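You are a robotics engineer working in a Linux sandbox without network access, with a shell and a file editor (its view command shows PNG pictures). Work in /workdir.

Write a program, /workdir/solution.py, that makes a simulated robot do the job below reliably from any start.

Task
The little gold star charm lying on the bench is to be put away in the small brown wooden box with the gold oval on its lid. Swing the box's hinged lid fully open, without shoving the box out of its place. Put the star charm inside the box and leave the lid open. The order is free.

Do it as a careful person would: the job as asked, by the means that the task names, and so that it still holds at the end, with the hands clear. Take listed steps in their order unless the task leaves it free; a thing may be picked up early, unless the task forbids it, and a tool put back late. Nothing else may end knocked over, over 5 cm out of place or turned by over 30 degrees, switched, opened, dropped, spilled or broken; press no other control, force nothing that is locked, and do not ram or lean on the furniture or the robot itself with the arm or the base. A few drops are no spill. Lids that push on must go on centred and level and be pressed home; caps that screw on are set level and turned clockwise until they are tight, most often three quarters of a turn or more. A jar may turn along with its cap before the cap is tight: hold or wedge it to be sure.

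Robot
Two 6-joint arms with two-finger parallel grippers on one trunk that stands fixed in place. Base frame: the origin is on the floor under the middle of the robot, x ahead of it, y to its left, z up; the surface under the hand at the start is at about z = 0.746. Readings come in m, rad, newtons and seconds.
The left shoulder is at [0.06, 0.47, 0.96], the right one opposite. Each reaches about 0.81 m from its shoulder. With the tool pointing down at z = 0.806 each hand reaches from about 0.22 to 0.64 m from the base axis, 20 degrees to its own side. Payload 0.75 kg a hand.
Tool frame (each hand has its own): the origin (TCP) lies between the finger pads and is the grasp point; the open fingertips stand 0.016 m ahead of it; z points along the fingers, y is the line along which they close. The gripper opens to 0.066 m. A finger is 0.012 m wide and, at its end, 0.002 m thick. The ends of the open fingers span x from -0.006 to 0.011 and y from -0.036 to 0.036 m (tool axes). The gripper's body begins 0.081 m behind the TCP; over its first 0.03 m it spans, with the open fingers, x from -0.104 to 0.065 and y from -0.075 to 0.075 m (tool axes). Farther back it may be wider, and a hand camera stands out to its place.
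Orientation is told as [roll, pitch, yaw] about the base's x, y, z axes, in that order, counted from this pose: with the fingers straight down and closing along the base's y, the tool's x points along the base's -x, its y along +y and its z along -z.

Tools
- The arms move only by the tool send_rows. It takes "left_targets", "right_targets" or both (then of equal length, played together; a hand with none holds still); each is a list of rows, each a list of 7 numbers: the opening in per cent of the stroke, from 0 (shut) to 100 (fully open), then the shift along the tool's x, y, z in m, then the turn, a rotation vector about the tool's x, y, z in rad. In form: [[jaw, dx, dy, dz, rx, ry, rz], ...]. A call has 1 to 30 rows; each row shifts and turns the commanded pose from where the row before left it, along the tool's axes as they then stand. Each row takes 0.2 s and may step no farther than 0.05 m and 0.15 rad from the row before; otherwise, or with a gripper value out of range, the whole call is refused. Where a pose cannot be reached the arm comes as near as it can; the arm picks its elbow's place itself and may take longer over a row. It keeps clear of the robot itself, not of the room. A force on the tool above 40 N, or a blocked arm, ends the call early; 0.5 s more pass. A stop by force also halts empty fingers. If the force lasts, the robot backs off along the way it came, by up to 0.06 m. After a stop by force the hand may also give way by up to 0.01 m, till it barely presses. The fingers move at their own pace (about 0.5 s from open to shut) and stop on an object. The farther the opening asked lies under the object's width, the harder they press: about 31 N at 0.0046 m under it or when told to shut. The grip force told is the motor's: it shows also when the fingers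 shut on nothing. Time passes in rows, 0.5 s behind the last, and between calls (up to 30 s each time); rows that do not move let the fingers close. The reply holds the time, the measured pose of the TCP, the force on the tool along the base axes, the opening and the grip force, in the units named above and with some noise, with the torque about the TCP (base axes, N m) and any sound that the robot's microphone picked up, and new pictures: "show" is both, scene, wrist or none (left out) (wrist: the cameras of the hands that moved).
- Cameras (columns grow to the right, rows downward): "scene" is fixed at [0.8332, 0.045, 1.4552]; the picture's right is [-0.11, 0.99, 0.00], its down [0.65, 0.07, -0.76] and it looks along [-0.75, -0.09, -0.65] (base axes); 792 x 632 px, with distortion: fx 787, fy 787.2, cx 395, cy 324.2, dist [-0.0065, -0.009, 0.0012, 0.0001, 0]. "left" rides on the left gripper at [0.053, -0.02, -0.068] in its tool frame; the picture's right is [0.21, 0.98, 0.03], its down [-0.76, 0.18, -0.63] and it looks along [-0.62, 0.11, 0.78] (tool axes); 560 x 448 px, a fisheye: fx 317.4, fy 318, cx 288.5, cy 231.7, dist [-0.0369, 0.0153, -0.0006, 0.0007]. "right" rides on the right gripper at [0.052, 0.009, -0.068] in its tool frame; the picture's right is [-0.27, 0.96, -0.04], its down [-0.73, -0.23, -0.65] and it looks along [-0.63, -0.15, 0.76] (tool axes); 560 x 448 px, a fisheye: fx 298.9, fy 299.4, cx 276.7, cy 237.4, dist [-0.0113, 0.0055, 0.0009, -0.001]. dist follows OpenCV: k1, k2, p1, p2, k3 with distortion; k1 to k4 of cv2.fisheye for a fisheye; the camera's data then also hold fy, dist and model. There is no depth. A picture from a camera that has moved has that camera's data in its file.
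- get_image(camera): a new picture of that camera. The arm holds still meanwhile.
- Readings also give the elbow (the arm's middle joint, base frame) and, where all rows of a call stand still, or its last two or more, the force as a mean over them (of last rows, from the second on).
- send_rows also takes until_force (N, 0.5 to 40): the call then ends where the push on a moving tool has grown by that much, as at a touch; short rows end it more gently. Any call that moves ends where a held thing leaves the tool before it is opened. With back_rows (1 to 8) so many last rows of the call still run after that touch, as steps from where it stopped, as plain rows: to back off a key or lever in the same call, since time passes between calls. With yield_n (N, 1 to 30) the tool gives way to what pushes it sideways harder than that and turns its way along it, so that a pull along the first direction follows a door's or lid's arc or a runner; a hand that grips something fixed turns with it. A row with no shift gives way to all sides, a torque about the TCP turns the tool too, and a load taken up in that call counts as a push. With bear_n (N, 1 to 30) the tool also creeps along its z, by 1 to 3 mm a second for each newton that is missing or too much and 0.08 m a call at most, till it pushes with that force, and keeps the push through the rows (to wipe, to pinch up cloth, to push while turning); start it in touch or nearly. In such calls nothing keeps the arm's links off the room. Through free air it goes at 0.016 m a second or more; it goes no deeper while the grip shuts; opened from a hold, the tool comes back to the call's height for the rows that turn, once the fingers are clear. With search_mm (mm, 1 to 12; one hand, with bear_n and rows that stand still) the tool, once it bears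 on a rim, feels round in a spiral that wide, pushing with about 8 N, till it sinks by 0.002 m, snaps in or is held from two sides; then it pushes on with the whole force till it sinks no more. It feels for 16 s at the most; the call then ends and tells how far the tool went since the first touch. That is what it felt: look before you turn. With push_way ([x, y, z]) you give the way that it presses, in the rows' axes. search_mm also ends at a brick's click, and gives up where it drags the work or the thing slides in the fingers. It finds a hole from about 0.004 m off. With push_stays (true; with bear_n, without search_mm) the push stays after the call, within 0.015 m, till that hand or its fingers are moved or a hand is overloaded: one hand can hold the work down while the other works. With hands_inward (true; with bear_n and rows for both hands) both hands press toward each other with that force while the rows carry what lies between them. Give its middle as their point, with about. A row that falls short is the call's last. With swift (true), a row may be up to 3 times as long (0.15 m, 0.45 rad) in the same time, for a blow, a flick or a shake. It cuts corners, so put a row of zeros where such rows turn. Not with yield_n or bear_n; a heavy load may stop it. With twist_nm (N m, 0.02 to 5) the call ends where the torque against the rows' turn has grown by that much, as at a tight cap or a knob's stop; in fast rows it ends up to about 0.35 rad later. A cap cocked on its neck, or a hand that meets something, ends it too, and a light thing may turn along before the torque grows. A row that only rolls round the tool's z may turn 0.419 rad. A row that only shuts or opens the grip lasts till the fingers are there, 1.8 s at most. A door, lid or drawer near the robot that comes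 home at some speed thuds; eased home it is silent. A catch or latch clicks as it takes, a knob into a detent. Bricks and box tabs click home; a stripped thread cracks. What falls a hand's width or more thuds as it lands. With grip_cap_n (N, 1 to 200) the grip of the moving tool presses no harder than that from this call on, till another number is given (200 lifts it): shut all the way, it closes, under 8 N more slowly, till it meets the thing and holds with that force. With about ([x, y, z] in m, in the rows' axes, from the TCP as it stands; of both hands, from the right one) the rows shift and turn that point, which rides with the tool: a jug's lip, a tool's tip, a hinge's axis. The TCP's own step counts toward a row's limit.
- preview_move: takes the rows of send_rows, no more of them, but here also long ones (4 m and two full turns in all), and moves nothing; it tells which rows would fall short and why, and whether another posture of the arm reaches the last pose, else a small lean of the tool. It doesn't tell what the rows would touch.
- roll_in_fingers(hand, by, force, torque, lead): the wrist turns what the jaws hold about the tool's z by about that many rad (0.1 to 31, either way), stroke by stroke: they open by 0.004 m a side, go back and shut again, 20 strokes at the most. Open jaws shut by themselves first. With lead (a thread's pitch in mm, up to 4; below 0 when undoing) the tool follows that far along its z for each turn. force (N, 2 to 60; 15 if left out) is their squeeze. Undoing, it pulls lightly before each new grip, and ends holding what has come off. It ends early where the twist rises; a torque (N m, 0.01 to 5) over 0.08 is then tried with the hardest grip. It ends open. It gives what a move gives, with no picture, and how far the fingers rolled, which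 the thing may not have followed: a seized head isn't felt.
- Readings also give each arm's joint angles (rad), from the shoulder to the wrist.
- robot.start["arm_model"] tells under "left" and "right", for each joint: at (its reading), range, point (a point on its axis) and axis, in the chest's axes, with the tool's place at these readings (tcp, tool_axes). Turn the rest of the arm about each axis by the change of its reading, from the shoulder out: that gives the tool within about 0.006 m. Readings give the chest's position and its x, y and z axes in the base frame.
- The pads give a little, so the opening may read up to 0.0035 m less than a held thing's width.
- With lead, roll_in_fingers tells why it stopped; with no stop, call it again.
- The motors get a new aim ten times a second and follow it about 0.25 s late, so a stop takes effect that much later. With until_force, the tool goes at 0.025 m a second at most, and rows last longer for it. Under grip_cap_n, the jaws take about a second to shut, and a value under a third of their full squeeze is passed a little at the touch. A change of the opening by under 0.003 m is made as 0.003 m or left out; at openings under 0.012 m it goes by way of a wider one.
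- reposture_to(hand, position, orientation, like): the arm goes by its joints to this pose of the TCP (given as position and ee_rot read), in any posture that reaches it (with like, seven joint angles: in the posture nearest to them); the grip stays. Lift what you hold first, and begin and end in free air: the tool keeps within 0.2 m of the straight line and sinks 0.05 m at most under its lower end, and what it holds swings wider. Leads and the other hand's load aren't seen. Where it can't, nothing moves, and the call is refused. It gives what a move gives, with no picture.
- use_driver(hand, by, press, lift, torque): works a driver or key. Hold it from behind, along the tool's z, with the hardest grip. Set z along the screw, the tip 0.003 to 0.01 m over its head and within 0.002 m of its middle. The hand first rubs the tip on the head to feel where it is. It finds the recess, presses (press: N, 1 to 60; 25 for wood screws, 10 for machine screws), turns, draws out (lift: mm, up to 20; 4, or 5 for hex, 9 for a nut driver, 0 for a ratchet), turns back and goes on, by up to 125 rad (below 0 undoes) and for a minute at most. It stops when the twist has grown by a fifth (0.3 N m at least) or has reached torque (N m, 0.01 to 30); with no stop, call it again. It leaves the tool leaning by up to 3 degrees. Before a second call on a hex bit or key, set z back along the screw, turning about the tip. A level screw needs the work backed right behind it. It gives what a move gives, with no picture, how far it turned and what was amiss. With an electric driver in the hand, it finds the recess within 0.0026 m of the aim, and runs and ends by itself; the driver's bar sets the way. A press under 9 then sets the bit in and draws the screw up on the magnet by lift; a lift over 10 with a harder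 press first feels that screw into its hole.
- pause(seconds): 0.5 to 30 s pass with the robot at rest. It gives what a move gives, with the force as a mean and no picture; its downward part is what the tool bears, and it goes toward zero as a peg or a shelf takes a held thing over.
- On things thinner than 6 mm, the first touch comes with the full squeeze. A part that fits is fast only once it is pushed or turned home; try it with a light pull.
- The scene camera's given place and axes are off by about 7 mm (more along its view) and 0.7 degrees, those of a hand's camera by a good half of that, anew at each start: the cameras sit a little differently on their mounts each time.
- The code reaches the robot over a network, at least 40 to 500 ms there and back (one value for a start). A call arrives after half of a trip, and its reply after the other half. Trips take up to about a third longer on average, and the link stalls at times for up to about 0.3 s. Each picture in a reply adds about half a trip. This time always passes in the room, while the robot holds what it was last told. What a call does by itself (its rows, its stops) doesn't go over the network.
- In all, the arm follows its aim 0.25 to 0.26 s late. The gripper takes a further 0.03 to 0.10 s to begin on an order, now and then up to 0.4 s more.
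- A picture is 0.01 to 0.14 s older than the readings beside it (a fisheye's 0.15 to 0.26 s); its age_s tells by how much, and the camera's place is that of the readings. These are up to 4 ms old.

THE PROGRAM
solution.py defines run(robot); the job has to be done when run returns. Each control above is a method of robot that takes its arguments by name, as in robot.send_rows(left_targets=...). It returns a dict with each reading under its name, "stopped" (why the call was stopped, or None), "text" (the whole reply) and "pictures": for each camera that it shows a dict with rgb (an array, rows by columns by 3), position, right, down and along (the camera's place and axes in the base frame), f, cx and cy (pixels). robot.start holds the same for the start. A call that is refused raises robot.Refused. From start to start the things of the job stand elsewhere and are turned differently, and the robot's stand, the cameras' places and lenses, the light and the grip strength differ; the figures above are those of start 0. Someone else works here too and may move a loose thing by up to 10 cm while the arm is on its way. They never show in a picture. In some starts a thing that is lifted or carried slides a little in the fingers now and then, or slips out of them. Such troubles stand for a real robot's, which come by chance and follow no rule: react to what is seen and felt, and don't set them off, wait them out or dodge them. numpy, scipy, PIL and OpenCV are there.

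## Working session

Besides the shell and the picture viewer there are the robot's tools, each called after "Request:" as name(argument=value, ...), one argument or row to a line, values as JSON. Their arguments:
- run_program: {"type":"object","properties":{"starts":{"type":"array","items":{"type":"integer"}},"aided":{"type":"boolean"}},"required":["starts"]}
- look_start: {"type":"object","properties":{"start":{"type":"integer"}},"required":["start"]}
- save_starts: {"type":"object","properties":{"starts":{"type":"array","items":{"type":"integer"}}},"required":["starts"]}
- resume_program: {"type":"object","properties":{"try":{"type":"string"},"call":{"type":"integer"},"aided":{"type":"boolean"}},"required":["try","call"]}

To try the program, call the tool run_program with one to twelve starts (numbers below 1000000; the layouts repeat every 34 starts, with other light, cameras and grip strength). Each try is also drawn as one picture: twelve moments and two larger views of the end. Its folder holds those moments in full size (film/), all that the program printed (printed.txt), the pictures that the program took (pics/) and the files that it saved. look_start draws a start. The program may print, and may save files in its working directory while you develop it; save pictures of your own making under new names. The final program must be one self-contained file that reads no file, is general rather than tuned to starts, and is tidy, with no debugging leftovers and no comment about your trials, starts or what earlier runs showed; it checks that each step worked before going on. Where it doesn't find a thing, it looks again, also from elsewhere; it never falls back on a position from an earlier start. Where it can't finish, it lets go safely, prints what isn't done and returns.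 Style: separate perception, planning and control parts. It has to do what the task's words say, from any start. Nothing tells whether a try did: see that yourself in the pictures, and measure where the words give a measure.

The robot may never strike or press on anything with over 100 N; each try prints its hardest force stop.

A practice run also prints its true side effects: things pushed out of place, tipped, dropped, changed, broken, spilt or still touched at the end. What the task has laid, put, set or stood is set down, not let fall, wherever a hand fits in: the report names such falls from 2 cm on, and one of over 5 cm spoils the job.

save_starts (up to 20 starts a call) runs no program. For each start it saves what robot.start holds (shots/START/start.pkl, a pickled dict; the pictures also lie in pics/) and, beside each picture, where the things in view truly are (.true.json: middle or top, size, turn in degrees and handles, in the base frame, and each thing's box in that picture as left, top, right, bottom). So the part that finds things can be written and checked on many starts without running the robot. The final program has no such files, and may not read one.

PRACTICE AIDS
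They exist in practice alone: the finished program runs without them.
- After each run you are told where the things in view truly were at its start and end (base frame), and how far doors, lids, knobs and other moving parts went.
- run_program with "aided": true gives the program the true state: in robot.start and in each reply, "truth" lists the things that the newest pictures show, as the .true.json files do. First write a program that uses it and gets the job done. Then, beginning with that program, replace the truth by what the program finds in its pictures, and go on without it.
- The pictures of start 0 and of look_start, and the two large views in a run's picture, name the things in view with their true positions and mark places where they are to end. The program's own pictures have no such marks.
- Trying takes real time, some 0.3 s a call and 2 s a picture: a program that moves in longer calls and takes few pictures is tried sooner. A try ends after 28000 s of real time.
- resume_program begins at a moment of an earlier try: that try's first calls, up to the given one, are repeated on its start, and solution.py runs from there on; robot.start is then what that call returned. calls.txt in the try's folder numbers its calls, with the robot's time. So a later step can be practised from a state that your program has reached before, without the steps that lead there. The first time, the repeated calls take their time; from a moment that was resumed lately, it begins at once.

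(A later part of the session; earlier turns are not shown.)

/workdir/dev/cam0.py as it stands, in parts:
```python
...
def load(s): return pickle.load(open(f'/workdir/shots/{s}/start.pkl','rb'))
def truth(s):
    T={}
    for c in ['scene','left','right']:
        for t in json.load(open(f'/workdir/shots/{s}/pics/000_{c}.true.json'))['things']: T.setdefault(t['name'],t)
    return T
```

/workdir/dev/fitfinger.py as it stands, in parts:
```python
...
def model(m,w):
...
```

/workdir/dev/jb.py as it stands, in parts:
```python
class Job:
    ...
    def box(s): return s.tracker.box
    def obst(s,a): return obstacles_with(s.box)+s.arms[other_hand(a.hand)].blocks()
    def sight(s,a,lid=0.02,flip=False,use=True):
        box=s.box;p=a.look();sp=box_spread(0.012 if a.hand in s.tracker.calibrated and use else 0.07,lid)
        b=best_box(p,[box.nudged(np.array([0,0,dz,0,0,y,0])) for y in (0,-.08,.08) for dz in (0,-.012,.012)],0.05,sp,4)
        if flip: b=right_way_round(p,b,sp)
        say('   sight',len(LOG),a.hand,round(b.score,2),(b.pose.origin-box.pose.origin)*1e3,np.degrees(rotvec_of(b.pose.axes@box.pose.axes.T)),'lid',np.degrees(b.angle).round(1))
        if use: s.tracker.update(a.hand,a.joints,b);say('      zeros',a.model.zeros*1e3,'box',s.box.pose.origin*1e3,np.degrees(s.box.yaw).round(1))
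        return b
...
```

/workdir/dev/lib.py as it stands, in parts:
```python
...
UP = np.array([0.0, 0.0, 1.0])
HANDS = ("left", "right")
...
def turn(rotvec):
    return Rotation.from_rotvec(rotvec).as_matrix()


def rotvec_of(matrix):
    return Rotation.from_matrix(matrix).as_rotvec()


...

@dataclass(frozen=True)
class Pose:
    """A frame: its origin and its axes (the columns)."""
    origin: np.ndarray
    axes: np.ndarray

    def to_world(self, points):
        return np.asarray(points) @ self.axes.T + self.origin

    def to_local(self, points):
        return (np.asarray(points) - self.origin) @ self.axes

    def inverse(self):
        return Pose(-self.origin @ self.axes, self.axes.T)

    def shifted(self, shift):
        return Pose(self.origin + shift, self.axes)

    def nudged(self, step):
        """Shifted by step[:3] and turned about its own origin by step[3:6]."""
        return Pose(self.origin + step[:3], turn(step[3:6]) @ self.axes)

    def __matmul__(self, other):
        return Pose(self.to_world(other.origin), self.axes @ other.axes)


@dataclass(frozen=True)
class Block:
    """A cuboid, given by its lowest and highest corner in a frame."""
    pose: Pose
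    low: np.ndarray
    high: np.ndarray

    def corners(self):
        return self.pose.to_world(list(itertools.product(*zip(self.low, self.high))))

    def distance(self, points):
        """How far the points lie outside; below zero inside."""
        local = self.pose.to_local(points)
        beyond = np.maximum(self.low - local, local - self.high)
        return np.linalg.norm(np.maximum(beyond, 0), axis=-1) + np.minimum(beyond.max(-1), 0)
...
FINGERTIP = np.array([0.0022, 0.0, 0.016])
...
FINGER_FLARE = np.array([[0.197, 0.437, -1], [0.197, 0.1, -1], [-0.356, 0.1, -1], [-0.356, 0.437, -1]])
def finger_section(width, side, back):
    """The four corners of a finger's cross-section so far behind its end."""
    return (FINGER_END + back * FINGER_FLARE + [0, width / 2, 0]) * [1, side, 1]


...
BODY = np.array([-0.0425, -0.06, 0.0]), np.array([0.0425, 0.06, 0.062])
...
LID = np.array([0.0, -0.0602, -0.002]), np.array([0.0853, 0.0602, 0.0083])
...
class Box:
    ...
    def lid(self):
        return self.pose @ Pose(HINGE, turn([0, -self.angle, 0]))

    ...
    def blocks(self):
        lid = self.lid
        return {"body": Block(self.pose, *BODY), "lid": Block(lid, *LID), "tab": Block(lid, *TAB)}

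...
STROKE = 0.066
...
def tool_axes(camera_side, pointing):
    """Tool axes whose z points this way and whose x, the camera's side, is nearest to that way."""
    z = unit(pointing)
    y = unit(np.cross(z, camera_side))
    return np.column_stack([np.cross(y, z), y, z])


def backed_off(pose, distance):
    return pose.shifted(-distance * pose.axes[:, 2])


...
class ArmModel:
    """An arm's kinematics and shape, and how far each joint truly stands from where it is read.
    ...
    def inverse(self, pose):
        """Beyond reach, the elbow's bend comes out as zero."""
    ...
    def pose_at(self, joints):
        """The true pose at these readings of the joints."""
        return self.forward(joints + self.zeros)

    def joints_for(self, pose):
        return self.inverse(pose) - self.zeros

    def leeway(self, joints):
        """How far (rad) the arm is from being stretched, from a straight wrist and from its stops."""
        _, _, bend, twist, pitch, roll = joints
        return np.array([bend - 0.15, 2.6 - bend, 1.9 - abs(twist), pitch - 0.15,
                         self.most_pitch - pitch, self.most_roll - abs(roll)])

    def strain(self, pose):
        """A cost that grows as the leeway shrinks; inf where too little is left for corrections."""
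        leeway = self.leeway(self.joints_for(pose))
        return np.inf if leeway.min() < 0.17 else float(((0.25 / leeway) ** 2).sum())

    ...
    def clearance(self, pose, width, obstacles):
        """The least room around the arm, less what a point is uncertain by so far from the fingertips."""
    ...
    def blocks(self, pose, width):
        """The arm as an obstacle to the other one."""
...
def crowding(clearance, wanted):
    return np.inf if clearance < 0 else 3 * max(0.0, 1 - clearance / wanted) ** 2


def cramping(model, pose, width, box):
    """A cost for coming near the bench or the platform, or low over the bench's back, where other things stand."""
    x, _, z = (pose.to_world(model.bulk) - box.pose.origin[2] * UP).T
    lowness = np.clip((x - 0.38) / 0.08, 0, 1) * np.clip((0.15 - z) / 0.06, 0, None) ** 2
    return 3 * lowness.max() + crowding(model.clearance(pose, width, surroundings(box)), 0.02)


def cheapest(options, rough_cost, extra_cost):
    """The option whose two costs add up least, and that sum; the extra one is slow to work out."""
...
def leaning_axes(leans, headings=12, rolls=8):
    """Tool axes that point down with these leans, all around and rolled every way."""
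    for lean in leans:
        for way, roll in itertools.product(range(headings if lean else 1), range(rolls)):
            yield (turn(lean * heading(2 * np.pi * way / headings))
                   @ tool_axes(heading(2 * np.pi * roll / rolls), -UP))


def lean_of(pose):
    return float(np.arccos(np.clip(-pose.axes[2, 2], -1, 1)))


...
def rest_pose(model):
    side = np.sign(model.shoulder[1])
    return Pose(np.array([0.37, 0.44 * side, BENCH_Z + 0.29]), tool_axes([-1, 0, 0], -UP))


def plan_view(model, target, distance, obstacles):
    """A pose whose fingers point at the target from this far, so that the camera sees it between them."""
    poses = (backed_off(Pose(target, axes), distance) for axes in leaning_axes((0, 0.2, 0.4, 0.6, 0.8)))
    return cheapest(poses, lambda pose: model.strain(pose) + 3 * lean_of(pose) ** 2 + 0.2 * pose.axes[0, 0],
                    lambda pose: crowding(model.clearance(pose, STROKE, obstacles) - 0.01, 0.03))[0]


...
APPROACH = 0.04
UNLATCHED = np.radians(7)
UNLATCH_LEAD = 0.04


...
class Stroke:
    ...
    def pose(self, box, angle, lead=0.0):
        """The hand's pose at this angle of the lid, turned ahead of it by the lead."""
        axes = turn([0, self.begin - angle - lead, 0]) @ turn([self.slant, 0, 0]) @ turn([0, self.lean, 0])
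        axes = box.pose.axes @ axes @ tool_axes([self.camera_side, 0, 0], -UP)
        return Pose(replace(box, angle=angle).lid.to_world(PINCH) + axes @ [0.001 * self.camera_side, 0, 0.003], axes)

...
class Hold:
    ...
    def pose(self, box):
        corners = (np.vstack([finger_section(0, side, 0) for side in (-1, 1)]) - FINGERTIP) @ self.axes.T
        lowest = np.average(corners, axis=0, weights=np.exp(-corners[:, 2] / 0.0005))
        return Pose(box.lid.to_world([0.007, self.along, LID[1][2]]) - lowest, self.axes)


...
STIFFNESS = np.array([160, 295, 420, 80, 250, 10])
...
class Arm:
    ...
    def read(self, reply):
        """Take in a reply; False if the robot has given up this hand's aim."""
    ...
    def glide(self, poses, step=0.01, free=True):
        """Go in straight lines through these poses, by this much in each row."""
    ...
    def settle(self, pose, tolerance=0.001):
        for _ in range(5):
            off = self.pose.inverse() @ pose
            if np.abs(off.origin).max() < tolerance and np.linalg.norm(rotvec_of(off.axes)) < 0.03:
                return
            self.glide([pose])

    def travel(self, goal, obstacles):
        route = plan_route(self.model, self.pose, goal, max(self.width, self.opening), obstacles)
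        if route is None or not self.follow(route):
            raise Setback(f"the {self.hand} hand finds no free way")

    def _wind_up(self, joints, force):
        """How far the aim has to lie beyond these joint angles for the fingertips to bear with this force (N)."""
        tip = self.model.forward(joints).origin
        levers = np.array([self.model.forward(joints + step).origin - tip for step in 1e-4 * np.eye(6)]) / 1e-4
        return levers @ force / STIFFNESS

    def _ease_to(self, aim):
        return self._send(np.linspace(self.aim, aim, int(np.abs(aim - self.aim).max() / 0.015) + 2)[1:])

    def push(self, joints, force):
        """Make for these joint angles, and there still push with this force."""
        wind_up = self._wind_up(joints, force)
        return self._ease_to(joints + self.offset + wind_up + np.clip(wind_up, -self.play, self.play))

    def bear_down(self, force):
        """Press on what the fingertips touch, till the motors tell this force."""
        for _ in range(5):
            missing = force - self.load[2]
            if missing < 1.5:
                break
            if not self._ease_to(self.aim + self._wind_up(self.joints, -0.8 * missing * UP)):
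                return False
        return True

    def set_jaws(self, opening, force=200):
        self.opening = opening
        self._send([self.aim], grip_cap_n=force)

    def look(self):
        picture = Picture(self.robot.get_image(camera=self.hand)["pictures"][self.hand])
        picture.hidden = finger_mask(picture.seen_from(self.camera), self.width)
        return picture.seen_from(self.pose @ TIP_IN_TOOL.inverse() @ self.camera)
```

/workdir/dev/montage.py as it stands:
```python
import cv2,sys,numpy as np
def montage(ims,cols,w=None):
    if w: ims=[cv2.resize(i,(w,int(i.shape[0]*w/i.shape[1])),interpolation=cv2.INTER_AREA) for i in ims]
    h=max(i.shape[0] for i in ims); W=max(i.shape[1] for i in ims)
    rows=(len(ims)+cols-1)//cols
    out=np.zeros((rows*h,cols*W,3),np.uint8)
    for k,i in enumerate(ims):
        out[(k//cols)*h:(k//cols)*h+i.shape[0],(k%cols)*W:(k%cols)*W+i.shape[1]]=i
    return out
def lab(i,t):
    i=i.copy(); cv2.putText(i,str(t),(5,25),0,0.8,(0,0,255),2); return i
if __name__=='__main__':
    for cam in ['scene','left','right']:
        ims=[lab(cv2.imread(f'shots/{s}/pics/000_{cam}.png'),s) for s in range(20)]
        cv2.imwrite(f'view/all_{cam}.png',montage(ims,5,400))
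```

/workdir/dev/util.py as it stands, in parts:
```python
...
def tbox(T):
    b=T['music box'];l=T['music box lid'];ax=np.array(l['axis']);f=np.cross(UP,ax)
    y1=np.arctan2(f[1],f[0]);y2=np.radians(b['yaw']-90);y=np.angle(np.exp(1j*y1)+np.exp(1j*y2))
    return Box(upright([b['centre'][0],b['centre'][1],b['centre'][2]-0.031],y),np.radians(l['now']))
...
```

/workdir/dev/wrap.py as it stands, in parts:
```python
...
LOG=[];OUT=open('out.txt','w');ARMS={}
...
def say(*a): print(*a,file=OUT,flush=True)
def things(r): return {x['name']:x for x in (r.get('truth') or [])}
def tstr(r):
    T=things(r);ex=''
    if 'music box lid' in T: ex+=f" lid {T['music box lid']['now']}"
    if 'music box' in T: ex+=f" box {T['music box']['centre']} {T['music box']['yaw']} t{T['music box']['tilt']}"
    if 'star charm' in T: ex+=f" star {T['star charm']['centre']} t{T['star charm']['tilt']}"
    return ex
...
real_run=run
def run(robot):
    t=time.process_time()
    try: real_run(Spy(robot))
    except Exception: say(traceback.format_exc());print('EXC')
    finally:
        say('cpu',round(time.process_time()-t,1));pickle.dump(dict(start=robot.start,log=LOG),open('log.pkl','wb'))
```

```bash
cd /workdir/dev && cat p1.py | head -20; cat > p2.py <<'E'
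from util import *
def straddle(box,c,extra=0.02,tilt=0.05,yaw=0.08,z=0.024):
    lam=np.arctan(0.356 if c>0 else 0.197)+extra
    ax=turn([0,0,yaw])@turn([tilt,0,0])@turn([0,lam,0])@tool_axes([c,0,0],-UP)
    cs=(np.vstack([finger_section(STROKE,s,0)[1:3] for s in (-1,1)])-FINGERTIP)@ax.T
    A=cs[cs[:,1]<0];A=A[A[:,0].argmin()]
    return box.pose@Pose(np.array([0.0435,-0.003,z])-A,ax)
for s in range(20):
    r=load(s);b=tbox(truth(s));o=''
    for h in HANDS:
        m=ArmModel(r,h,np.array([.05,0,-.068]))
        for c in (1,-1):
            q=m.inverse(straddle(b,c));l=m.leeway(q);w=np.linalg.norm(straddle(b,c).to_world(-m.wrist_to_tip)-m.shoulder)
            o+=f' | {h[0]}{c:+d} {l.min():5.2f}({l.argmin()}) {w:.3f}'
    print(s,b.pose.origin[:2],int(np.degrees(b.yaw)),int(np.degrees(b.angle)),o)
print(m.upper,m.fore,m.wrist_to_tip,m.most_pitch,m.most_roll)
E
python p2.py
```

```text
from util import *
f=lambda g: g and '%s%+d s%.2f l%.2f->%d'%(g.hand[0],g.camera_side,g.slant,g.lean,np.degrees(g.end))
for s in range(20):
    st=load(s);box=tbox(truth(s));M={h:ArmModel(st,h,np.array([.052,0,-.068])) for h in HANDS}
    t=time.time();b=replace(box,angle=max(box.angle,0.1));P={h:rest_pose(M[h]) for h in HANDS};o=[]
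    while b.angle<1.7:
        g=plan_stroke(M,b,P);o.append(f(g))
        if not g: break
        P[g.hand]=g.pose(b,g.end);b=replace(b,angle=g.end)
    t1=time.time();box=replace(box,angle=0);u=plan_unlatch(M,box);t2=time.time()
    ex=''
    if u:
        m=M[u[1].hand];p=u[1].pose(box);ex=(u[1].along,round(np.degrees(lean_of(p))),m.joints_for(p)[2].round(2),round(m.clearance(p,0,M[u[0].hand].blocks(u[0].pose(box,UNLATCHED,UNLATCH_LEAD),.036)),3))
    print(s,round(np.degrees(box.yaw)),*o,'|',u and f(u[0]),*ex,round(t1-t,1),round(t2-t1,1))
0 [0.28 0.13] -8 6  | l+1  0.52(5) 0.476 | l-1  0.94(3) 0.457 | r+1 -0.15(0) 0.703 | r-1 -0.15(0) 0.692
1 [0.33 0.  ] 8 0  | l+1  0.53(0) 0.571 | l-1  0.63(0) 0.560 | r+1 -0.15(0) 0.645 | r-1 -0.15(0) 0.625
2 [ 0.35 -0.  ] -128 0  | l+1 -0.15(0) 0.631 | l-1 -0.15(0) 0.616 | r+1  0.30(3) 0.427 | r-1 -0.04(5) 0.453
3 [0.3  0.15] 89 0  | l+1  0.28(3) 0.295 | l-1  0.37(3) 0.315 | r+1 -0.15(0) 0.774 | r-1 -0.15(0) 0.751
4 [ 0.34 -0.03] -8 12  | l+1 -0.15(0) 0.633 | l-1 -0.15(0) 0.617 | r+1 -0.06(0) 0.605 | r-1  0.32(0) 0.589
5 [0.36 0.14] -120 18  | l+1  0.74(5) 0.524 | l-1  0.97(3) 0.510 | r+1  0.66(3) 0.555 | r-1 -0.05(5) 0.581
6 [0.32 0.18] -45 0  | l+1  0.00(5) 0.506 | l-1  1.02(3) 0.480 | r+1 -0.15(0) 0.688 | r-1 -0.15(0) 0.692
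7 [0.37 0.2 ] -66 13  | l+1  0.17(5) 0.536 | l-1  0.97(4) 0.512 | r+1 -0.15(0) 0.686 | r-1 -0.15(0) 0.698
8 [0.38 0.21] -79 9  | l+1  0.35(5) 0.524 | l-1  1.01(4) 0.502 | r+1 -0.15(0) 0.678 | r-1 -0.15(0) 0.696
9 [0.3  0.08] 166 7  | l+1  0.49(3) 0.406 | l-1  0.54(3) 0.418 | r+1  0.60(0) 0.564 | r-1  0.58(0) 0.566
10 [0.37 0.14] -157 0  | l+1  0.73(3) 0.450 | l-1  0.70(3) 0.451 | r+1  0.44(0) 0.580 | r-1  0.12(0) 0.600
11 [ 0.3  -0.06] 62 17  | l+1  0.71(3) 0.496 | l-1  0.82(3) 0.512 | r+1  0.01(5) 0.594 | r-1  0.55(0) 0.569
12 [0.37 0.13] 106 9  | l+1  0.22(3) 0.346 | l-1  0.38(3) 0.370 | r+1 -0.15(0) 0.749 | r-1 -0.15(0) 0.729
13 [ 0.39 -0.03] -38 6  | l+1 -0.15(0) 0.705 | l-1 -0.15(0) 0.681 | r+1  0.38(0) 0.585 | r-1  0.45(0) 0.579
14 [0.42 0.  ] 44 0  | l+1  0.58(0) 0.566 | l-1  0.57(0) 0.567 | r+1 -0.15(0) 0.716 | r-1 -0.15(0) 0.690
15 [ 0.4  -0.02] -83 0  | l+1 -0.15(0) 0.719 | l-1 -0.15(0) 0.695 | r+1  0.70(3) 0.507 | r-1  0.79(3) 0.520
16 [0.39 0.1 ] 149 9  | l+1  0.27(3) 0.394 | l-1  0.45(3) 0.417 | r+1 -0.15(0) 0.646 | r-1 -0.15(0) 0.644
17 [0.31 0.1 ] -38 0  | l+1  0.20(5) 0.560 | l-1  0.82(0) 0.536 | r+1 -0.15(0) 0.627 | r-1 -0.15(0) 0.627
18 [0.3  0.01] 1 9  | l+1  0.63(0) 0.561 | l-1  0.74(0) 0.547 | r+1 -0.15(0) 0.625 | r-1 -0.15(0) 0.608
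19 [0.31 0.15] 103 0  | l+1  0.14(3) 0.282 | l-1  0.29(3) 0.306 | r+1 -0.15(0) 0.760 | r-1 -0.15(0) 0.739
0.3058858120279527 0.29996608141588277 [0.   0.   0.22] 2.19911 3.05433
```

```bash
cd /workdir && python - <<'E'
s=open('src/21_plan.py').read()
a=s.index('@dataclass(frozen=True)\nclass Hold')
s=s[:a]+'''@dataclass(frozen=True)
class Straddle:
    """A wide grip with one finger on the tab and the other on the box's side wall.

    Twisting it lifts the lid out of its catch, with no pull on the box. The fingers' ends are too close
    together for it, so they come in from the front and reach far down, where the tab meets a wider gap.
    """
    hand: str
    camera_side: int

    def pose(self, box, out=0.0, aside=0.0, up=0.0):
        """The hand's pose with a finger at the tab, or so far out in front, aside from the tab and higher."""
        rear = 2 if self.camera_side > 0 else 1
        lean = np.arctan(abs(FINGER_FLARE[rear, 0])) + 0.03
        axes = turn([0, 0, 0.08]) @ turn([0.04, 0, 0]) @ turn([0, lean, 0]) @ tool_axes([self.camera_side, 0, 0], -UP)
        corner = axes @ (finger_section(STROKE, self.camera_side, 0)[rear] - FINGERTIP)
        face = axes @ [0, self.camera_side, FINGER_FLARE[rear, 1]]
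        place = np.array([BODY[1][0] + 0.0005, 0, 0.022])
        place[1] = (TAB_CORNER - place) @ face / face[1]
        return box.pose @ Pose(place - corner + [out, -aside, up], axes)

    def twisted(self, box, pose, angle):
        pivot = pose.to_world(finger_section(STROKE, -self.camera_side, 0).mean(0) - FINGERTIP)
        spin = turn(-angle * box.front)
        return Pose(pivot + spin @ (pose.origin - pivot), spin @ pose.axes)


@dataclass(frozen=True)
class Hold:
    """Shut fingertips set on the lid just in front of the hinge, where pressing holds the box but not the lid."""
    hand: str
    axes: np.ndarray

    def pose(self, box):
        corners = (np.vstack([finger_section(0, side, 0) for side in (-1, 1)]) - FINGERTIP) @ self.axes.T
        lowest = np.average(corners, axis=0, weights=np.exp(-corners[:, 2] / 0.0005))
        return Pose(box.lid.to_world([0.009, -0.048, LID[1][2]]) - lowest, self.axes)


def plan_unlatch(models, box):
    """A straddle for one hand and a hold for the other, clear of each other; None if there are none."""
    def cost_of(hand, poses, width):
        cost = max(models[hand].strain(pose) for pose in poses)
        return cost if np.isinf(cost) else cost + cramping(models[hand], poses[0], width, box)

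    pairs = []
    for twister, holder in (HANDS, HANDS[::-1]):
        twists, holds = [], []
        for straddle in (Straddle(twister, 1), Straddle(twister, -1)):
            pose = straddle.pose(box)
            poses = [straddle.pose(box, 0.014), straddle.pose(box, 0.014, up=0.06), straddle.twisted(box, pose, 0.12)]
            twists.append((cost_of(twister, poses, STROKE), straddle, models[twister].blocks(pose, STROKE)))
        for axes in leaning_axes((0, 0.2, 0.4, 0.6, 0.8, 1.0)):
            hold = Hold(holder, axes)
            pose = hold.pose(box)
            holds.append((cost_of(holder, [pose, backed_off(pose, APPROACH)], 0) + lean_of(pose) ** 2, hold, pose))
        pairs += itertools.product(*([o for o in options if np.isfinite(o[0])] for options in (twists, holds)))

    def closeness(pair):
        (_, _, blocks), (_, hold, pose) = pair
        return crowding(models[hold.hand].clearance(pose, 0, blocks), 0.025)

    pair, _ = cheapest(pairs, lambda pair: pair[0][0] + pair[1][0], closeness)
    return pair and (pair[0][1], pair[1][1])
'''
s=s.replace('''UNLATCHED = np.radians(7)
UNLATCH_LEAD = 0.04
''','''TAB_CORNER = np.array([0.0525, -0.008, 0.064])  # in the box's frame, with the lid shut
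''')
open('src/21_plan.py','w').write(s)
s=open('src/30_arm.py').read()
a=s.index('    def _wind_up');b=s.index('    def _ease_to')
s=s[:a]+'''    def _wind_up(self, force, torque=(0, 0, 0)):
        """How far the aim has to lie beyond the joints for the fingertips to bear with this force and torque."""
        poses = [self.model.pose_at(self.joints + step) for step in 1e-4 * np.eye(6)]
        work = [(pose.origin - self.pose.origin) @ force + rotvec_of(pose.axes @ self.pose.axes.T) @ torque
                for pose in poses]
        return np.array(work) / 1e-4 / STIFFNESS

'''+s[b:]
a=s.index('    def push');b=s.index('    def bear_down')
s=s[:a]+'''    def strive(self, start, pose, force, torque):
        """Make from the start for this pose, and bear with this force (N) and torque (N m) even there."""
        joints = self.model.joints_for(pose)
        lead = np.clip(joints - self.model.joints_for(start), -self.play, self.play)
        return self._ease_to(joints + self.offset + lead + self._wind_up(force, torque))

    def relax(self):
        self._ease_to(self.joints + self.offset)

'''+s[b:]
s=s.replace("self._wind_up(self.joints, -0.8","self._wind_up(-0.8")
open('src/30_arm.py','w').write(s)
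open('dev/e10.py','w').write('''
def run(robot):
    J=Job(robot);A=J.arms
    for a in A.values(): a.travel(rest_pose(a.model),J.obst(a))
    for a in A.values():
        a.travel(plan_view(a.model,J.box.pose.to_world([0,0,0.07]),0.11,J.obst(a)),J.obst(a));J.sight(a,0.04,True)
        a.travel(rest_pose(a.model),J.obst(a))
    J.tracker.box=replace(J.box,angle=0)
    st,hold=plan_unlatch(J.models,J.box);say('Stroke',st)
    L,H=A[st.hand],A[hold.hand]
    H.opening=0;H.travel(backed_off(hold.pose(J.box),APPROACH).shifted(0.01*UP),J.obst(H));J.sight(H,0.003)
    H.settle(hold.pose(J.box).shifted(0.008*UP),0.002);J.sight(H,0.003);hp=hold.pose(J.box);H.settle(hp.shifted(0.004*UP))
    L.travel(st.pose(J.box,0.014,0.004,0.06),J.obst(L));J.sight(L,0.003)
    L.settle(st.pose(J.box,0.014,0.004,0.025),0.002);J.sight(L,0.003)
    L.settle(st.pose(J.box,0.013,0.004));J.sight(L,0.003)
    rel=lambda:((L.pose.origin-st.pose(J.box).origin)@J.box.pose.axes*1e3,np.degrees(rotvec_of(L.pose.axes@st.pose(J.box).axes.T)@J.box.pose.axes))
    L.settle(st.pose(J.box,0.006,0.003));say(' k a',*rel(),tstr(LOG[-1]['r']))
    L.glide([st.pose(J.box,0.006,0.0)],0.002);say(' k b',*rel(),tstr(LOG[-1]['r']))
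    L.glide([st.pose(J.box,0,0.0005)],0.002);say(' k c',*rel(),tstr(LOG[-1]['r']));L.look()
    L.set_jaws(0.056,8);say(' k w',L.width*1e3,*rel(),tstr(LOG[-1]['r']));L.look()
    if L.width<0.059: return
    H.glide([hp.shifted(-0.003*UP)],0.002,False);H.bear_down(28);L.set_jaws(0.056)
    h0=H.pose.origin;l0=L.pose;box=J.box;say('bends',L.joints[2].round(2),H.joints[2].round(2),L.width*1e3)
    for k in np.arange(0.1,1.21,0.1):
        if not L.strive(l0,st.twisted(box,l0,0.1*k),-4*k*UP,-2.5*k*box.front): break
        r=LOG[-1]['r'];T=things(r)
        say('      k',round(k,1),round(L.width*1e3,1),(L.pose.origin-l0.origin)@box.pose.axes*1e3,np.degrees(rotvec_of(L.pose.axes@l0.axes.T)@box.pose.axes),(L.load@box.pose.axes).round(0),(np.array(r[L.hand+'_wrist_torque'])@box.front).round(1),'H',(H.load@box.pose.axes).round(0),T.get('music box lid',{}).get('now'),T.get('music box',{}).get('tilt'))
        if L.width>0.0657: break
    L.look();L.relax();H.relax();H.glide([H.pose.shifted(0.012*UP)],0.005);say(' k r',tstr(LOG[-1]['r']))
    L.set_jaws(STROKE);L.glide([l0.shifted(0.002*UP)]);say(' k o',tstr(LOG[-1]['r']))
    L.glide([l0.shifted(0.014*box.front)],0.004);L.glide([L.pose.shifted(0.06*UP)]);L.look();say(' k e',tstr(LOG[-1]['r']))
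''')
E
bash dev/build.sh; cat dev/lib.py dev/jb.py dev/e10.py dev/wrap.py > solution.py; cd dev; cat > p2.py <<'E'
from util import *
for s in range(20):
    st=load(s);box=replace(tbox(truth(s)),angle=0);M={h:ArmModel(st,h,np.array([.052,0,-.068])) for h in HANDS}
    u=plan_unlatch(M,box);ex=''
    if u:
        m=M[u[1].hand];p=u[1].pose(box);P=u[0].pose(box);ex=(round(np.degrees(lean_of(p))),m.joints_for(p)[2].round(2),round(m.clearance(p,0,M[u[0].hand].blocks(P,.066)),3))
        if s<3: print([box.pose.to_local(P.to_world(finger_section(STROKE,k,0)[1:3]-FINGERTIP)).ravel()*1e3 for k in (1,-1)])
    print(s,round(np.degrees(box.yaw)),u and u[0],*ex)
E
python p2.py
```

```text
[array([37.71, 63.19, 24.65, 47.33, 64.05, 22.45]), array([43.  , -2.74, 22.  , 52.61, -1.88, 19.8 ])]
0 -8 Straddle(hand='left', camera_side=-1) 23 0.94 0.038
[array([37.71, 63.19, 24.65, 47.33, 64.05, 22.45]), array([43.  , -2.74, 22.  , 52.61, -1.88, 19.8 ])]
1 8 Straddle(hand='left', camera_side=-1) 23 1.43 0.03
[array([52.18, -1.92, 18.4 , 43.  , -2.8 , 22.  ]), array([46.9 , 64.02, 21.05, 37.71, 63.14, 24.65])]
2 -128 Straddle(hand='right', camera_side=1) 23 1.51 0.018
3 89 Straddle(hand='left', camera_side=-1) 34 0.92 0.025
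4 -8 None
5 -120 Straddle(hand='right', camera_side=1) 34 2.01 0.031
6 -45 Straddle(hand='left', camera_side=-1) 34 0.8 0.018
7 -66 None
8 -80 None
9 166 None
10 -157 Straddle(hand='right', camera_side=1) 23 1.8 0.025
11 63 Straddle(hand='left', camera_side=-1) 23 1.55 0.034
12 106 Straddle(hand='left', camera_side=-1) 34 0.71 0.016
13 -38 None
14 44 Straddle(hand='left', camera_side=-1) 11 1.09 0.021
15 -83 Straddle(hand='right', camera_side=-1) 23 1.27 0.026
16 149 Straddle(hand='left', camera_side=-1) 46 0.53 0.004
17 -38 Straddle(hand='left', camera_side=-1) 23 0.75 0.027
18 1 Straddle(hand='left', camera_side=-1) 23 1.43 0.029
19 104 None
```

```bash
cd /workdir && wc -l src/*.py dev/*.py && cat src/00_head.py src/10_picture.py src/11_fingers.py
```

```text
    97 src/00_head.py
   156 src/10_picture.py
    60 src/11_fingers.py
   220 src/12_box.py
    41 src/14_track.py
   119 src/20_kin.py
   202 src/21_plan.py
   145 src/30_arm.py
    11 dev/a1.py
    72 dev/arm1.py
    29 dev/cal.py
    24 dev/cam0.py
    20 dev/col.py
    18 dev/crank.py
    14 dev/crops.py
    42 dev/dims.py
    19 dev/e1.py
    31 dev/e10.py
    25 dev/e2.py
    23 dev/e3.py
    27 dev/e4.py
    34 dev/e5.py
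    45 dev/e6.py
    29 dev/e7.py
    59 dev/e8.py
    20 dev/e9.py
    47 dev/exp_base.py
    48 dev/fitfinger.py
    22 dev/jb.py
    25 dev/kin0.py
  1040 dev/lib.py
    15 dev/montage.py
    14 dev/p1.py
     8 dev/p2.py
     9 dev/plat.py
    12 dev/stiff.py
     4 dev/t1.py
    16 dev/t2.py
    17 dev/tips.py
    13 dev/tq.py
    26 dev/util.py
    46 dev/wrap.py
  2944 total
"""Open the wooden box's lid and put the gold star charm inside.

Perception fits models of the box, the star and the fingers to the pictures.
Planning picks the hand and the tool poses that reach and keep clear.
Control moves the soft arms there by eye and checks each step.
"""
import copy
import itertools
from dataclasses import dataclass, replace

import cv2
import numpy as np
from scipy.optimize import least_squares
from scipy.spatial.transform import Rotation

UP = np.array([0.0, 0.0, 1.0])
HANDS = ("left", "right")


def other_hand(hand):
    return HANDS[1 - HANDS.index(hand)]


# ================================================================== geometry

def unit(v):
    v = np.asarray(v, float)
    return v / (np.linalg.norm(v, axis=-1, keepdims=True) + 1e-12)


def turn(rotvec):
    return Rotation.from_rotvec(rotvec).as_matrix()


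def rotvec_of(matrix):
    return Rotation.from_matrix(matrix).as_rotvec()


def heading(yaw):
    return np.array([np.cos(yaw), np.sin(yaw), 0.0])


def level(v):
    return np.asarray(v) * [1.0, 1.0, 0.0]


@dataclass(frozen=True)
class Pose:
    """A frame: its origin and its axes (the columns)."""
    origin: np.ndarray
    axes: np.ndarray

    def to_world(self, points):
        return np.asarray(points) @ self.axes.T + self.origin

    def to_local(self, points):
        return (np.asarray(points) - self.origin) @ self.axes

    def inverse(self):
        return Pose(-self.origin @ self.axes, self.axes.T)

    def shifted(self, shift):
        return Pose(self.origin + shift, self.axes)

    def nudged(self, step):
        """Shifted by step[:3] and turned about its own origin by step[3:6]."""
        return Pose(self.origin + step[:3], turn(step[3:6]) @ self.axes)

    def __matmul__(self, other):
        return Pose(self.to_world(other.origin), self.axes @ other.axes)


@dataclass(frozen=True)
class Block:
    """A cuboid, given by its lowest and highest corner in a frame."""
    pose: Pose
    low: np.ndarray
    high: np.ndarray

    def corners(self):
        return self.pose.to_world(list(itertools.product(*zip(self.low, self.high))))

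    def distance(self, points):
        """How far the points lie outside; below zero inside."""
        local = self.pose.to_local(points)
        beyond = np.maximum(self.low - local, local - self.high)
        return np.linalg.norm(np.maximum(beyond, 0), axis=-1) + np.minimum(beyond.max(-1), 0)

    def entry(self, eye, points):
        """Where the lines from the eye (0) through the points (1) enter; inf if they miss."""
        start = self.pose.to_local(eye)
        way = self.pose.to_local(points) - start + 1e-12
        a, b = (self.low - start) / way, (self.high - start) / way
        near, far = np.minimum(a, b).max(-1), np.maximum(a, b).min(-1)
        return np.where((near < far) & (far > 0), near, np.inf)


# ================================================================ perception

BENCH_Z = 0.75  # rough height of the bench; the hand cameras measure the true one
BENCH_LOW, BENCH_HIGH = np.array([0.17, -0.45]), np.array([0.60, 0.45])  # the part searched


class Picture:
    """A picture with its camera and its colour maps (relative to the bench's colour)."""

    def __init__(self, data):
        axes = Rotation.from_matrix(np.column_stack([data["right"], data["down"], data["along"]]))
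        self.pose = Pose(np.array(data["position"], float), axes.as_matrix())
        self.focal = np.array([data["f"], data.get("fy", data["f"])])
        self.centre = np.array([data["cx"], data["cy"]])
        self.fisheye = data.get("model") == "fisheye"
        self.dist = np.array(data.get("dist", np.zeros(5)), float)
        self.size = np.array(data["rgb"].shape[1::-1])
        self.hidden = np.zeros(data["rgb"].shape[:2], np.float32)

        raw = cv2.GaussianBlur(np.asarray(data["rgb"], np.float32), (0, 0), 0.8)
        self.glare = float((raw.min(2) > 250).mean())
        self.rgb = raw / self._bench_colour(raw)
        self.light = self.rgb.mean(2)
        log = np.log(self.rgb + 0.06)
        self.yellow = log[..., 1] - log[..., 2]
        self.red = log[..., 0] - log[..., 1]
        clipped_red = np.log(255 / (raw[..., 2] + 1)) - np.log(255 / (self._bench_colour(raw)[2] + 1))
        self.red = np.where(raw[..., 0] > 252, np.maximum(self.red, np.minimum(clipped_red, 0.3)), self.red)
        self.red = self.red.astype(np.float32)

    def _bench_colour(self, raw):
        grid = np.stack(np.meshgrid(np.arange(0.24, 0.52, 0.008), np.arange(-0.4, 0.4, 0.008), BENCH_Z), -1)
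        pixels = self.project(grid.reshape(-1, 3))
        pixels = pixels[self.inside(pixels)].astype(int)
        colours = raw[pixels[:, 1], pixels[:, 0]] if len(pixels) > 30 else raw[::8, ::8].reshape(-1, 3)
        darkest = colours.min(1)
        return np.median(colours[darkest >= 0.75 * np.percentile(darkest, 92)], axis=0) + 1e-3

    def seen_from(self, pose):
        """The same picture, with the camera taken to stand at this pose."""
        other = copy.copy(self)
        other.pose = pose
        return other

    def _distort(self, x, y):
        if self.fisheye:
            r2 = x * x + y * y
            gain = 1 + r2 * np.polyval(self.dist[3::-1], r2)
            return np.stack([x * gain, y * gain], -1)
        k1, k2, p1, p2, k3 = self.dist
        r2 = np.minimum(x * x + y * y, 1.0)
        gain = 1 + r2 * (k1 + r2 * (k2 + r2 * k3))
        return np.stack([x * gain + 2 * p1 * x * y + p2 * (r2 + 2 * x * x),
                         y * gain + 2 * p2 * x * y + p1 * (r2 + 2 * y * y)], -1)

    def project(self, points):
        x, y, z = np.moveaxis(self.pose.to_local(points), -1, 0)
        if self.fisheye:
            r = np.hypot(x, y) + 1e-12
            scale = np.arctan2(r, z) / r
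        else:
            scale = 1 / np.maximum(z, 1e-3)
        return self._distort(x * scale, y * scale) * self.focal + self.centre

    def ray(self, pixel):
        wanted = (np.asarray(pixel, float) - self.centre) / self.focal
        xy = wanted.copy()
        for _ in range(8):
            xy += wanted - self._distort(*xy)
        r = np.linalg.norm(xy) + 1e-12
        way = np.r_[xy * np.sin(r) / r, np.cos(r)] if self.fisheye else np.r_[xy, 1.0]
        return self.pose.axes @ unit(way)

    def on_level(self, pixel, z):
        """The point at height z that shows at this pixel."""
        ray = self.ray(pixel)
        return self.pose.origin + ray * (z - self.pose.origin[2]) / min(ray[2], -1e-3)

    def pixels_per_metre(self, point):
        return self.focal[0] / np.linalg.norm(point - self.pose.origin)

    def inside(self, pixels):
        ok = ((pixels >= 3) & (pixels <= self.size - 4)).all(-1)
        if self.fisheye:
            ok &= np.linalg.norm(pixels - self.centre, axis=-1) < 0.52 * self.size[0]
        return ok

    def shows(self, pixels):
        return self.inside(pixels) & (sample(self.hidden, pixels) < 0.5)


def sample(image, pixels):
    """Interpolated values of an image at an array of pixels."""
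    grid = np.asarray(pixels, np.float32).reshape(-1, pixels.shape[-2], 2)
    values = cv2.remap(image, grid, None, cv2.INTER_LINEAR, borderMode=cv2.BORDER_REPLICATE)
    return values.reshape(pixels.shape[:-1] + image.shape[2:])


@dataclass
class Edges:
    """Points on a model's edges, each with the edge's direction, its outer side and its kind."""
    points: np.ndarray
    along: np.ndarray
    outward: np.ndarray
    kinds: np.ndarray

    def __getitem__(self, keep):
        return Edges(self.points[keep], self.along[keep], self.outward[keep], self.kinds[keep])

    @staticmethod
    def of(points, along, outward, kind):
        return Edges(points, np.broadcast_to(along, points.shape), np.broadcast_to(outward, points.shape),
                     np.full(len(points), kind))

    @staticmethod
    def join(parts):
        return Edges(*(np.concatenate([getattr(p, name) for p in parts])
                       for name in ("points", "along", "outward", "kinds")))

    def in_picture(self, picture):
        """Their pixels and the outward normals there."""
        pixels = picture.project(self.points)
        along = unit(picture.project(self.points + 1e-4 * self.along) - pixels)
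        normals = along[:, ::-1] * [1, -1]
        outward = picture.project(self.points + 1e-4 * self.outward) - pixels
        return pixels, normals * np.sign((normals * outward).sum(1, keepdims=True))


def seek_edges(picture, edges, strength_of, reach):
    """Search across each edge point for the picture's edge.

    Gives the pixels found, the normals, the distances and the strengths (1 and more is a clear edge).
    """
    pixels, normals = edges.in_picture(picture)
    steps = np.linspace(-reach, reach, 41)

    def across(image, offset):
        return sample(image, pixels[:, None] + normals[:, None] * (steps + offset)[None, :, None])

    strength = strength_of(across, edges.kinds)
    best = (strength * np.exp(-0.5 * (steps / reach) ** 2)).argmax(1)
    peak = strength[np.arange(len(best)), best] * (np.abs(steps[best]) < reach)
    return pixels + normals * steps[best][:, None], normals, steps[best], peak


def robust_fit(misses_of, weights, state, spread, scale):
    """The state that makes the misses (pixels) small, held near zero by its expected spread."""
    for _ in range(4):
        misses = misses_of(state)
        slopes = np.column_stack([(misses_of(state + 1e-3 * step) - misses) / 1e-3 for step in np.diag(spread)])
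        w = weights / (1 + (misses / scale) ** 2) ** 2 / scale ** 2 / 4
        state = state - spread * np.linalg.solve(slopes.T @ (slopes * w[:, None]) + np.eye(len(state)),
                                                 slopes.T @ (w * misses) + state / spread)
    return state


# ---- the fingers, in the tool frame; y counts from the pad outward

FINGERTIP = np.array([0.0022, 0.0, 0.016])
FINGER_END = np.array([[0.0072, 0.0021, 0.016], [0.0072, 0.0001, 0.016],
                       [-0.0027, 0.0001, 0.016], [-0.0027, 0.0021, 0.016]])
FINGER_FLARE = np.array([[0.197, 0.437, -1], [0.197, 0.1, -1], [-0.356, 0.1, -1], [-0.356, 0.437, -1]])


def finger_section(width, side, back):
    """The four corners of a finger's cross-section so far behind its end."""
    return (FINGER_END + back * FINGER_FLARE + [0, width / 2, 0]) * [1, side, 1]


def finger_edges(width):
    parts = []
    for side in (-1, 1):
        end, rear = finger_section(width, side, 0), finger_section(width, side, 0.03)
        for a, b, count, outward in ((rear[0], end[0], 16, [1.0, 0, 0]), (end[1], end[2], 8, [0, -side, 0.0]),
                                     (end[2], rear[2], 16, [0, -side, 0.0])):
            parts.append(Edges.of(a + np.linspace(0.1, 0.9, count)[:, None] * (b - a), unit(b - a), outward, "finger"))
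    return Edges.join(parts)


def fit_camera_mount(picture, width):
    """Where a hand camera truly sits, from how it sees the fingers; the picture is in the tool frame.

    Gives the camera's pose and the share of the fingers' outline that agrees with it.
    """
    edges, given = finger_edges(width), picture.pose

    def contrast(shift):
        pixels, normals = edges.in_picture(picture.seen_from(given.shifted(shift)))
        outer, inner = (sample(picture.light, pixels + k * normals) for k in (4, -4))
        return np.mean((outer - inner) / (outer + inner + 0.1))

    def strength_of(across, _):
        return (across(picture.light, 1) - across(picture.light, -1)) / 0.08

    shift = max(itertools.product(np.arange(-0.012, 0.0121, 0.002), repeat=3), key=contrast)
    state, spread = np.r_[shift, 0, 0, 0], np.array([0.004] * 3 + [0.004] * 3)
    for reach in (8, 5, 3, 2):
        found, normals, _, strength = seek_edges(picture.seen_from(given.nudged(state)), edges, strength_of, reach)

        def misses_of(step):
            return ((picture.seen_from(given.nudged(step)).project(edges.points) - found) * normals).sum(1)

        weights = np.clip(strength, 0, 1)
        state = robust_fit(misses_of, weights, state, spread, 0.45 * reach)
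    return given.nudged(state), float(np.mean(weights * (np.abs(misses_of(state)) < 1.0)))


def finger_mask(picture, width):
    """Where the fingers hide the view; the picture is in the tool frame."""
    mask = np.zeros(picture.hidden.shape, np.uint8)
    for side, back in itertools.product((-1, 1), np.arange(0, 0.075, 0.005)):
        corners = np.vstack([finger_section(width, side, back), finger_section(width, side, back + 0.005)])
        cv2.fillConvexPoly(mask, cv2.convexHull(picture.project(corners).astype(np.int32)), 1)
    return cv2.dilate(mask, cv2.getStructuringElement(cv2.MORPH_ELLIPSE, (9, 9))).astype(np.float32)
```

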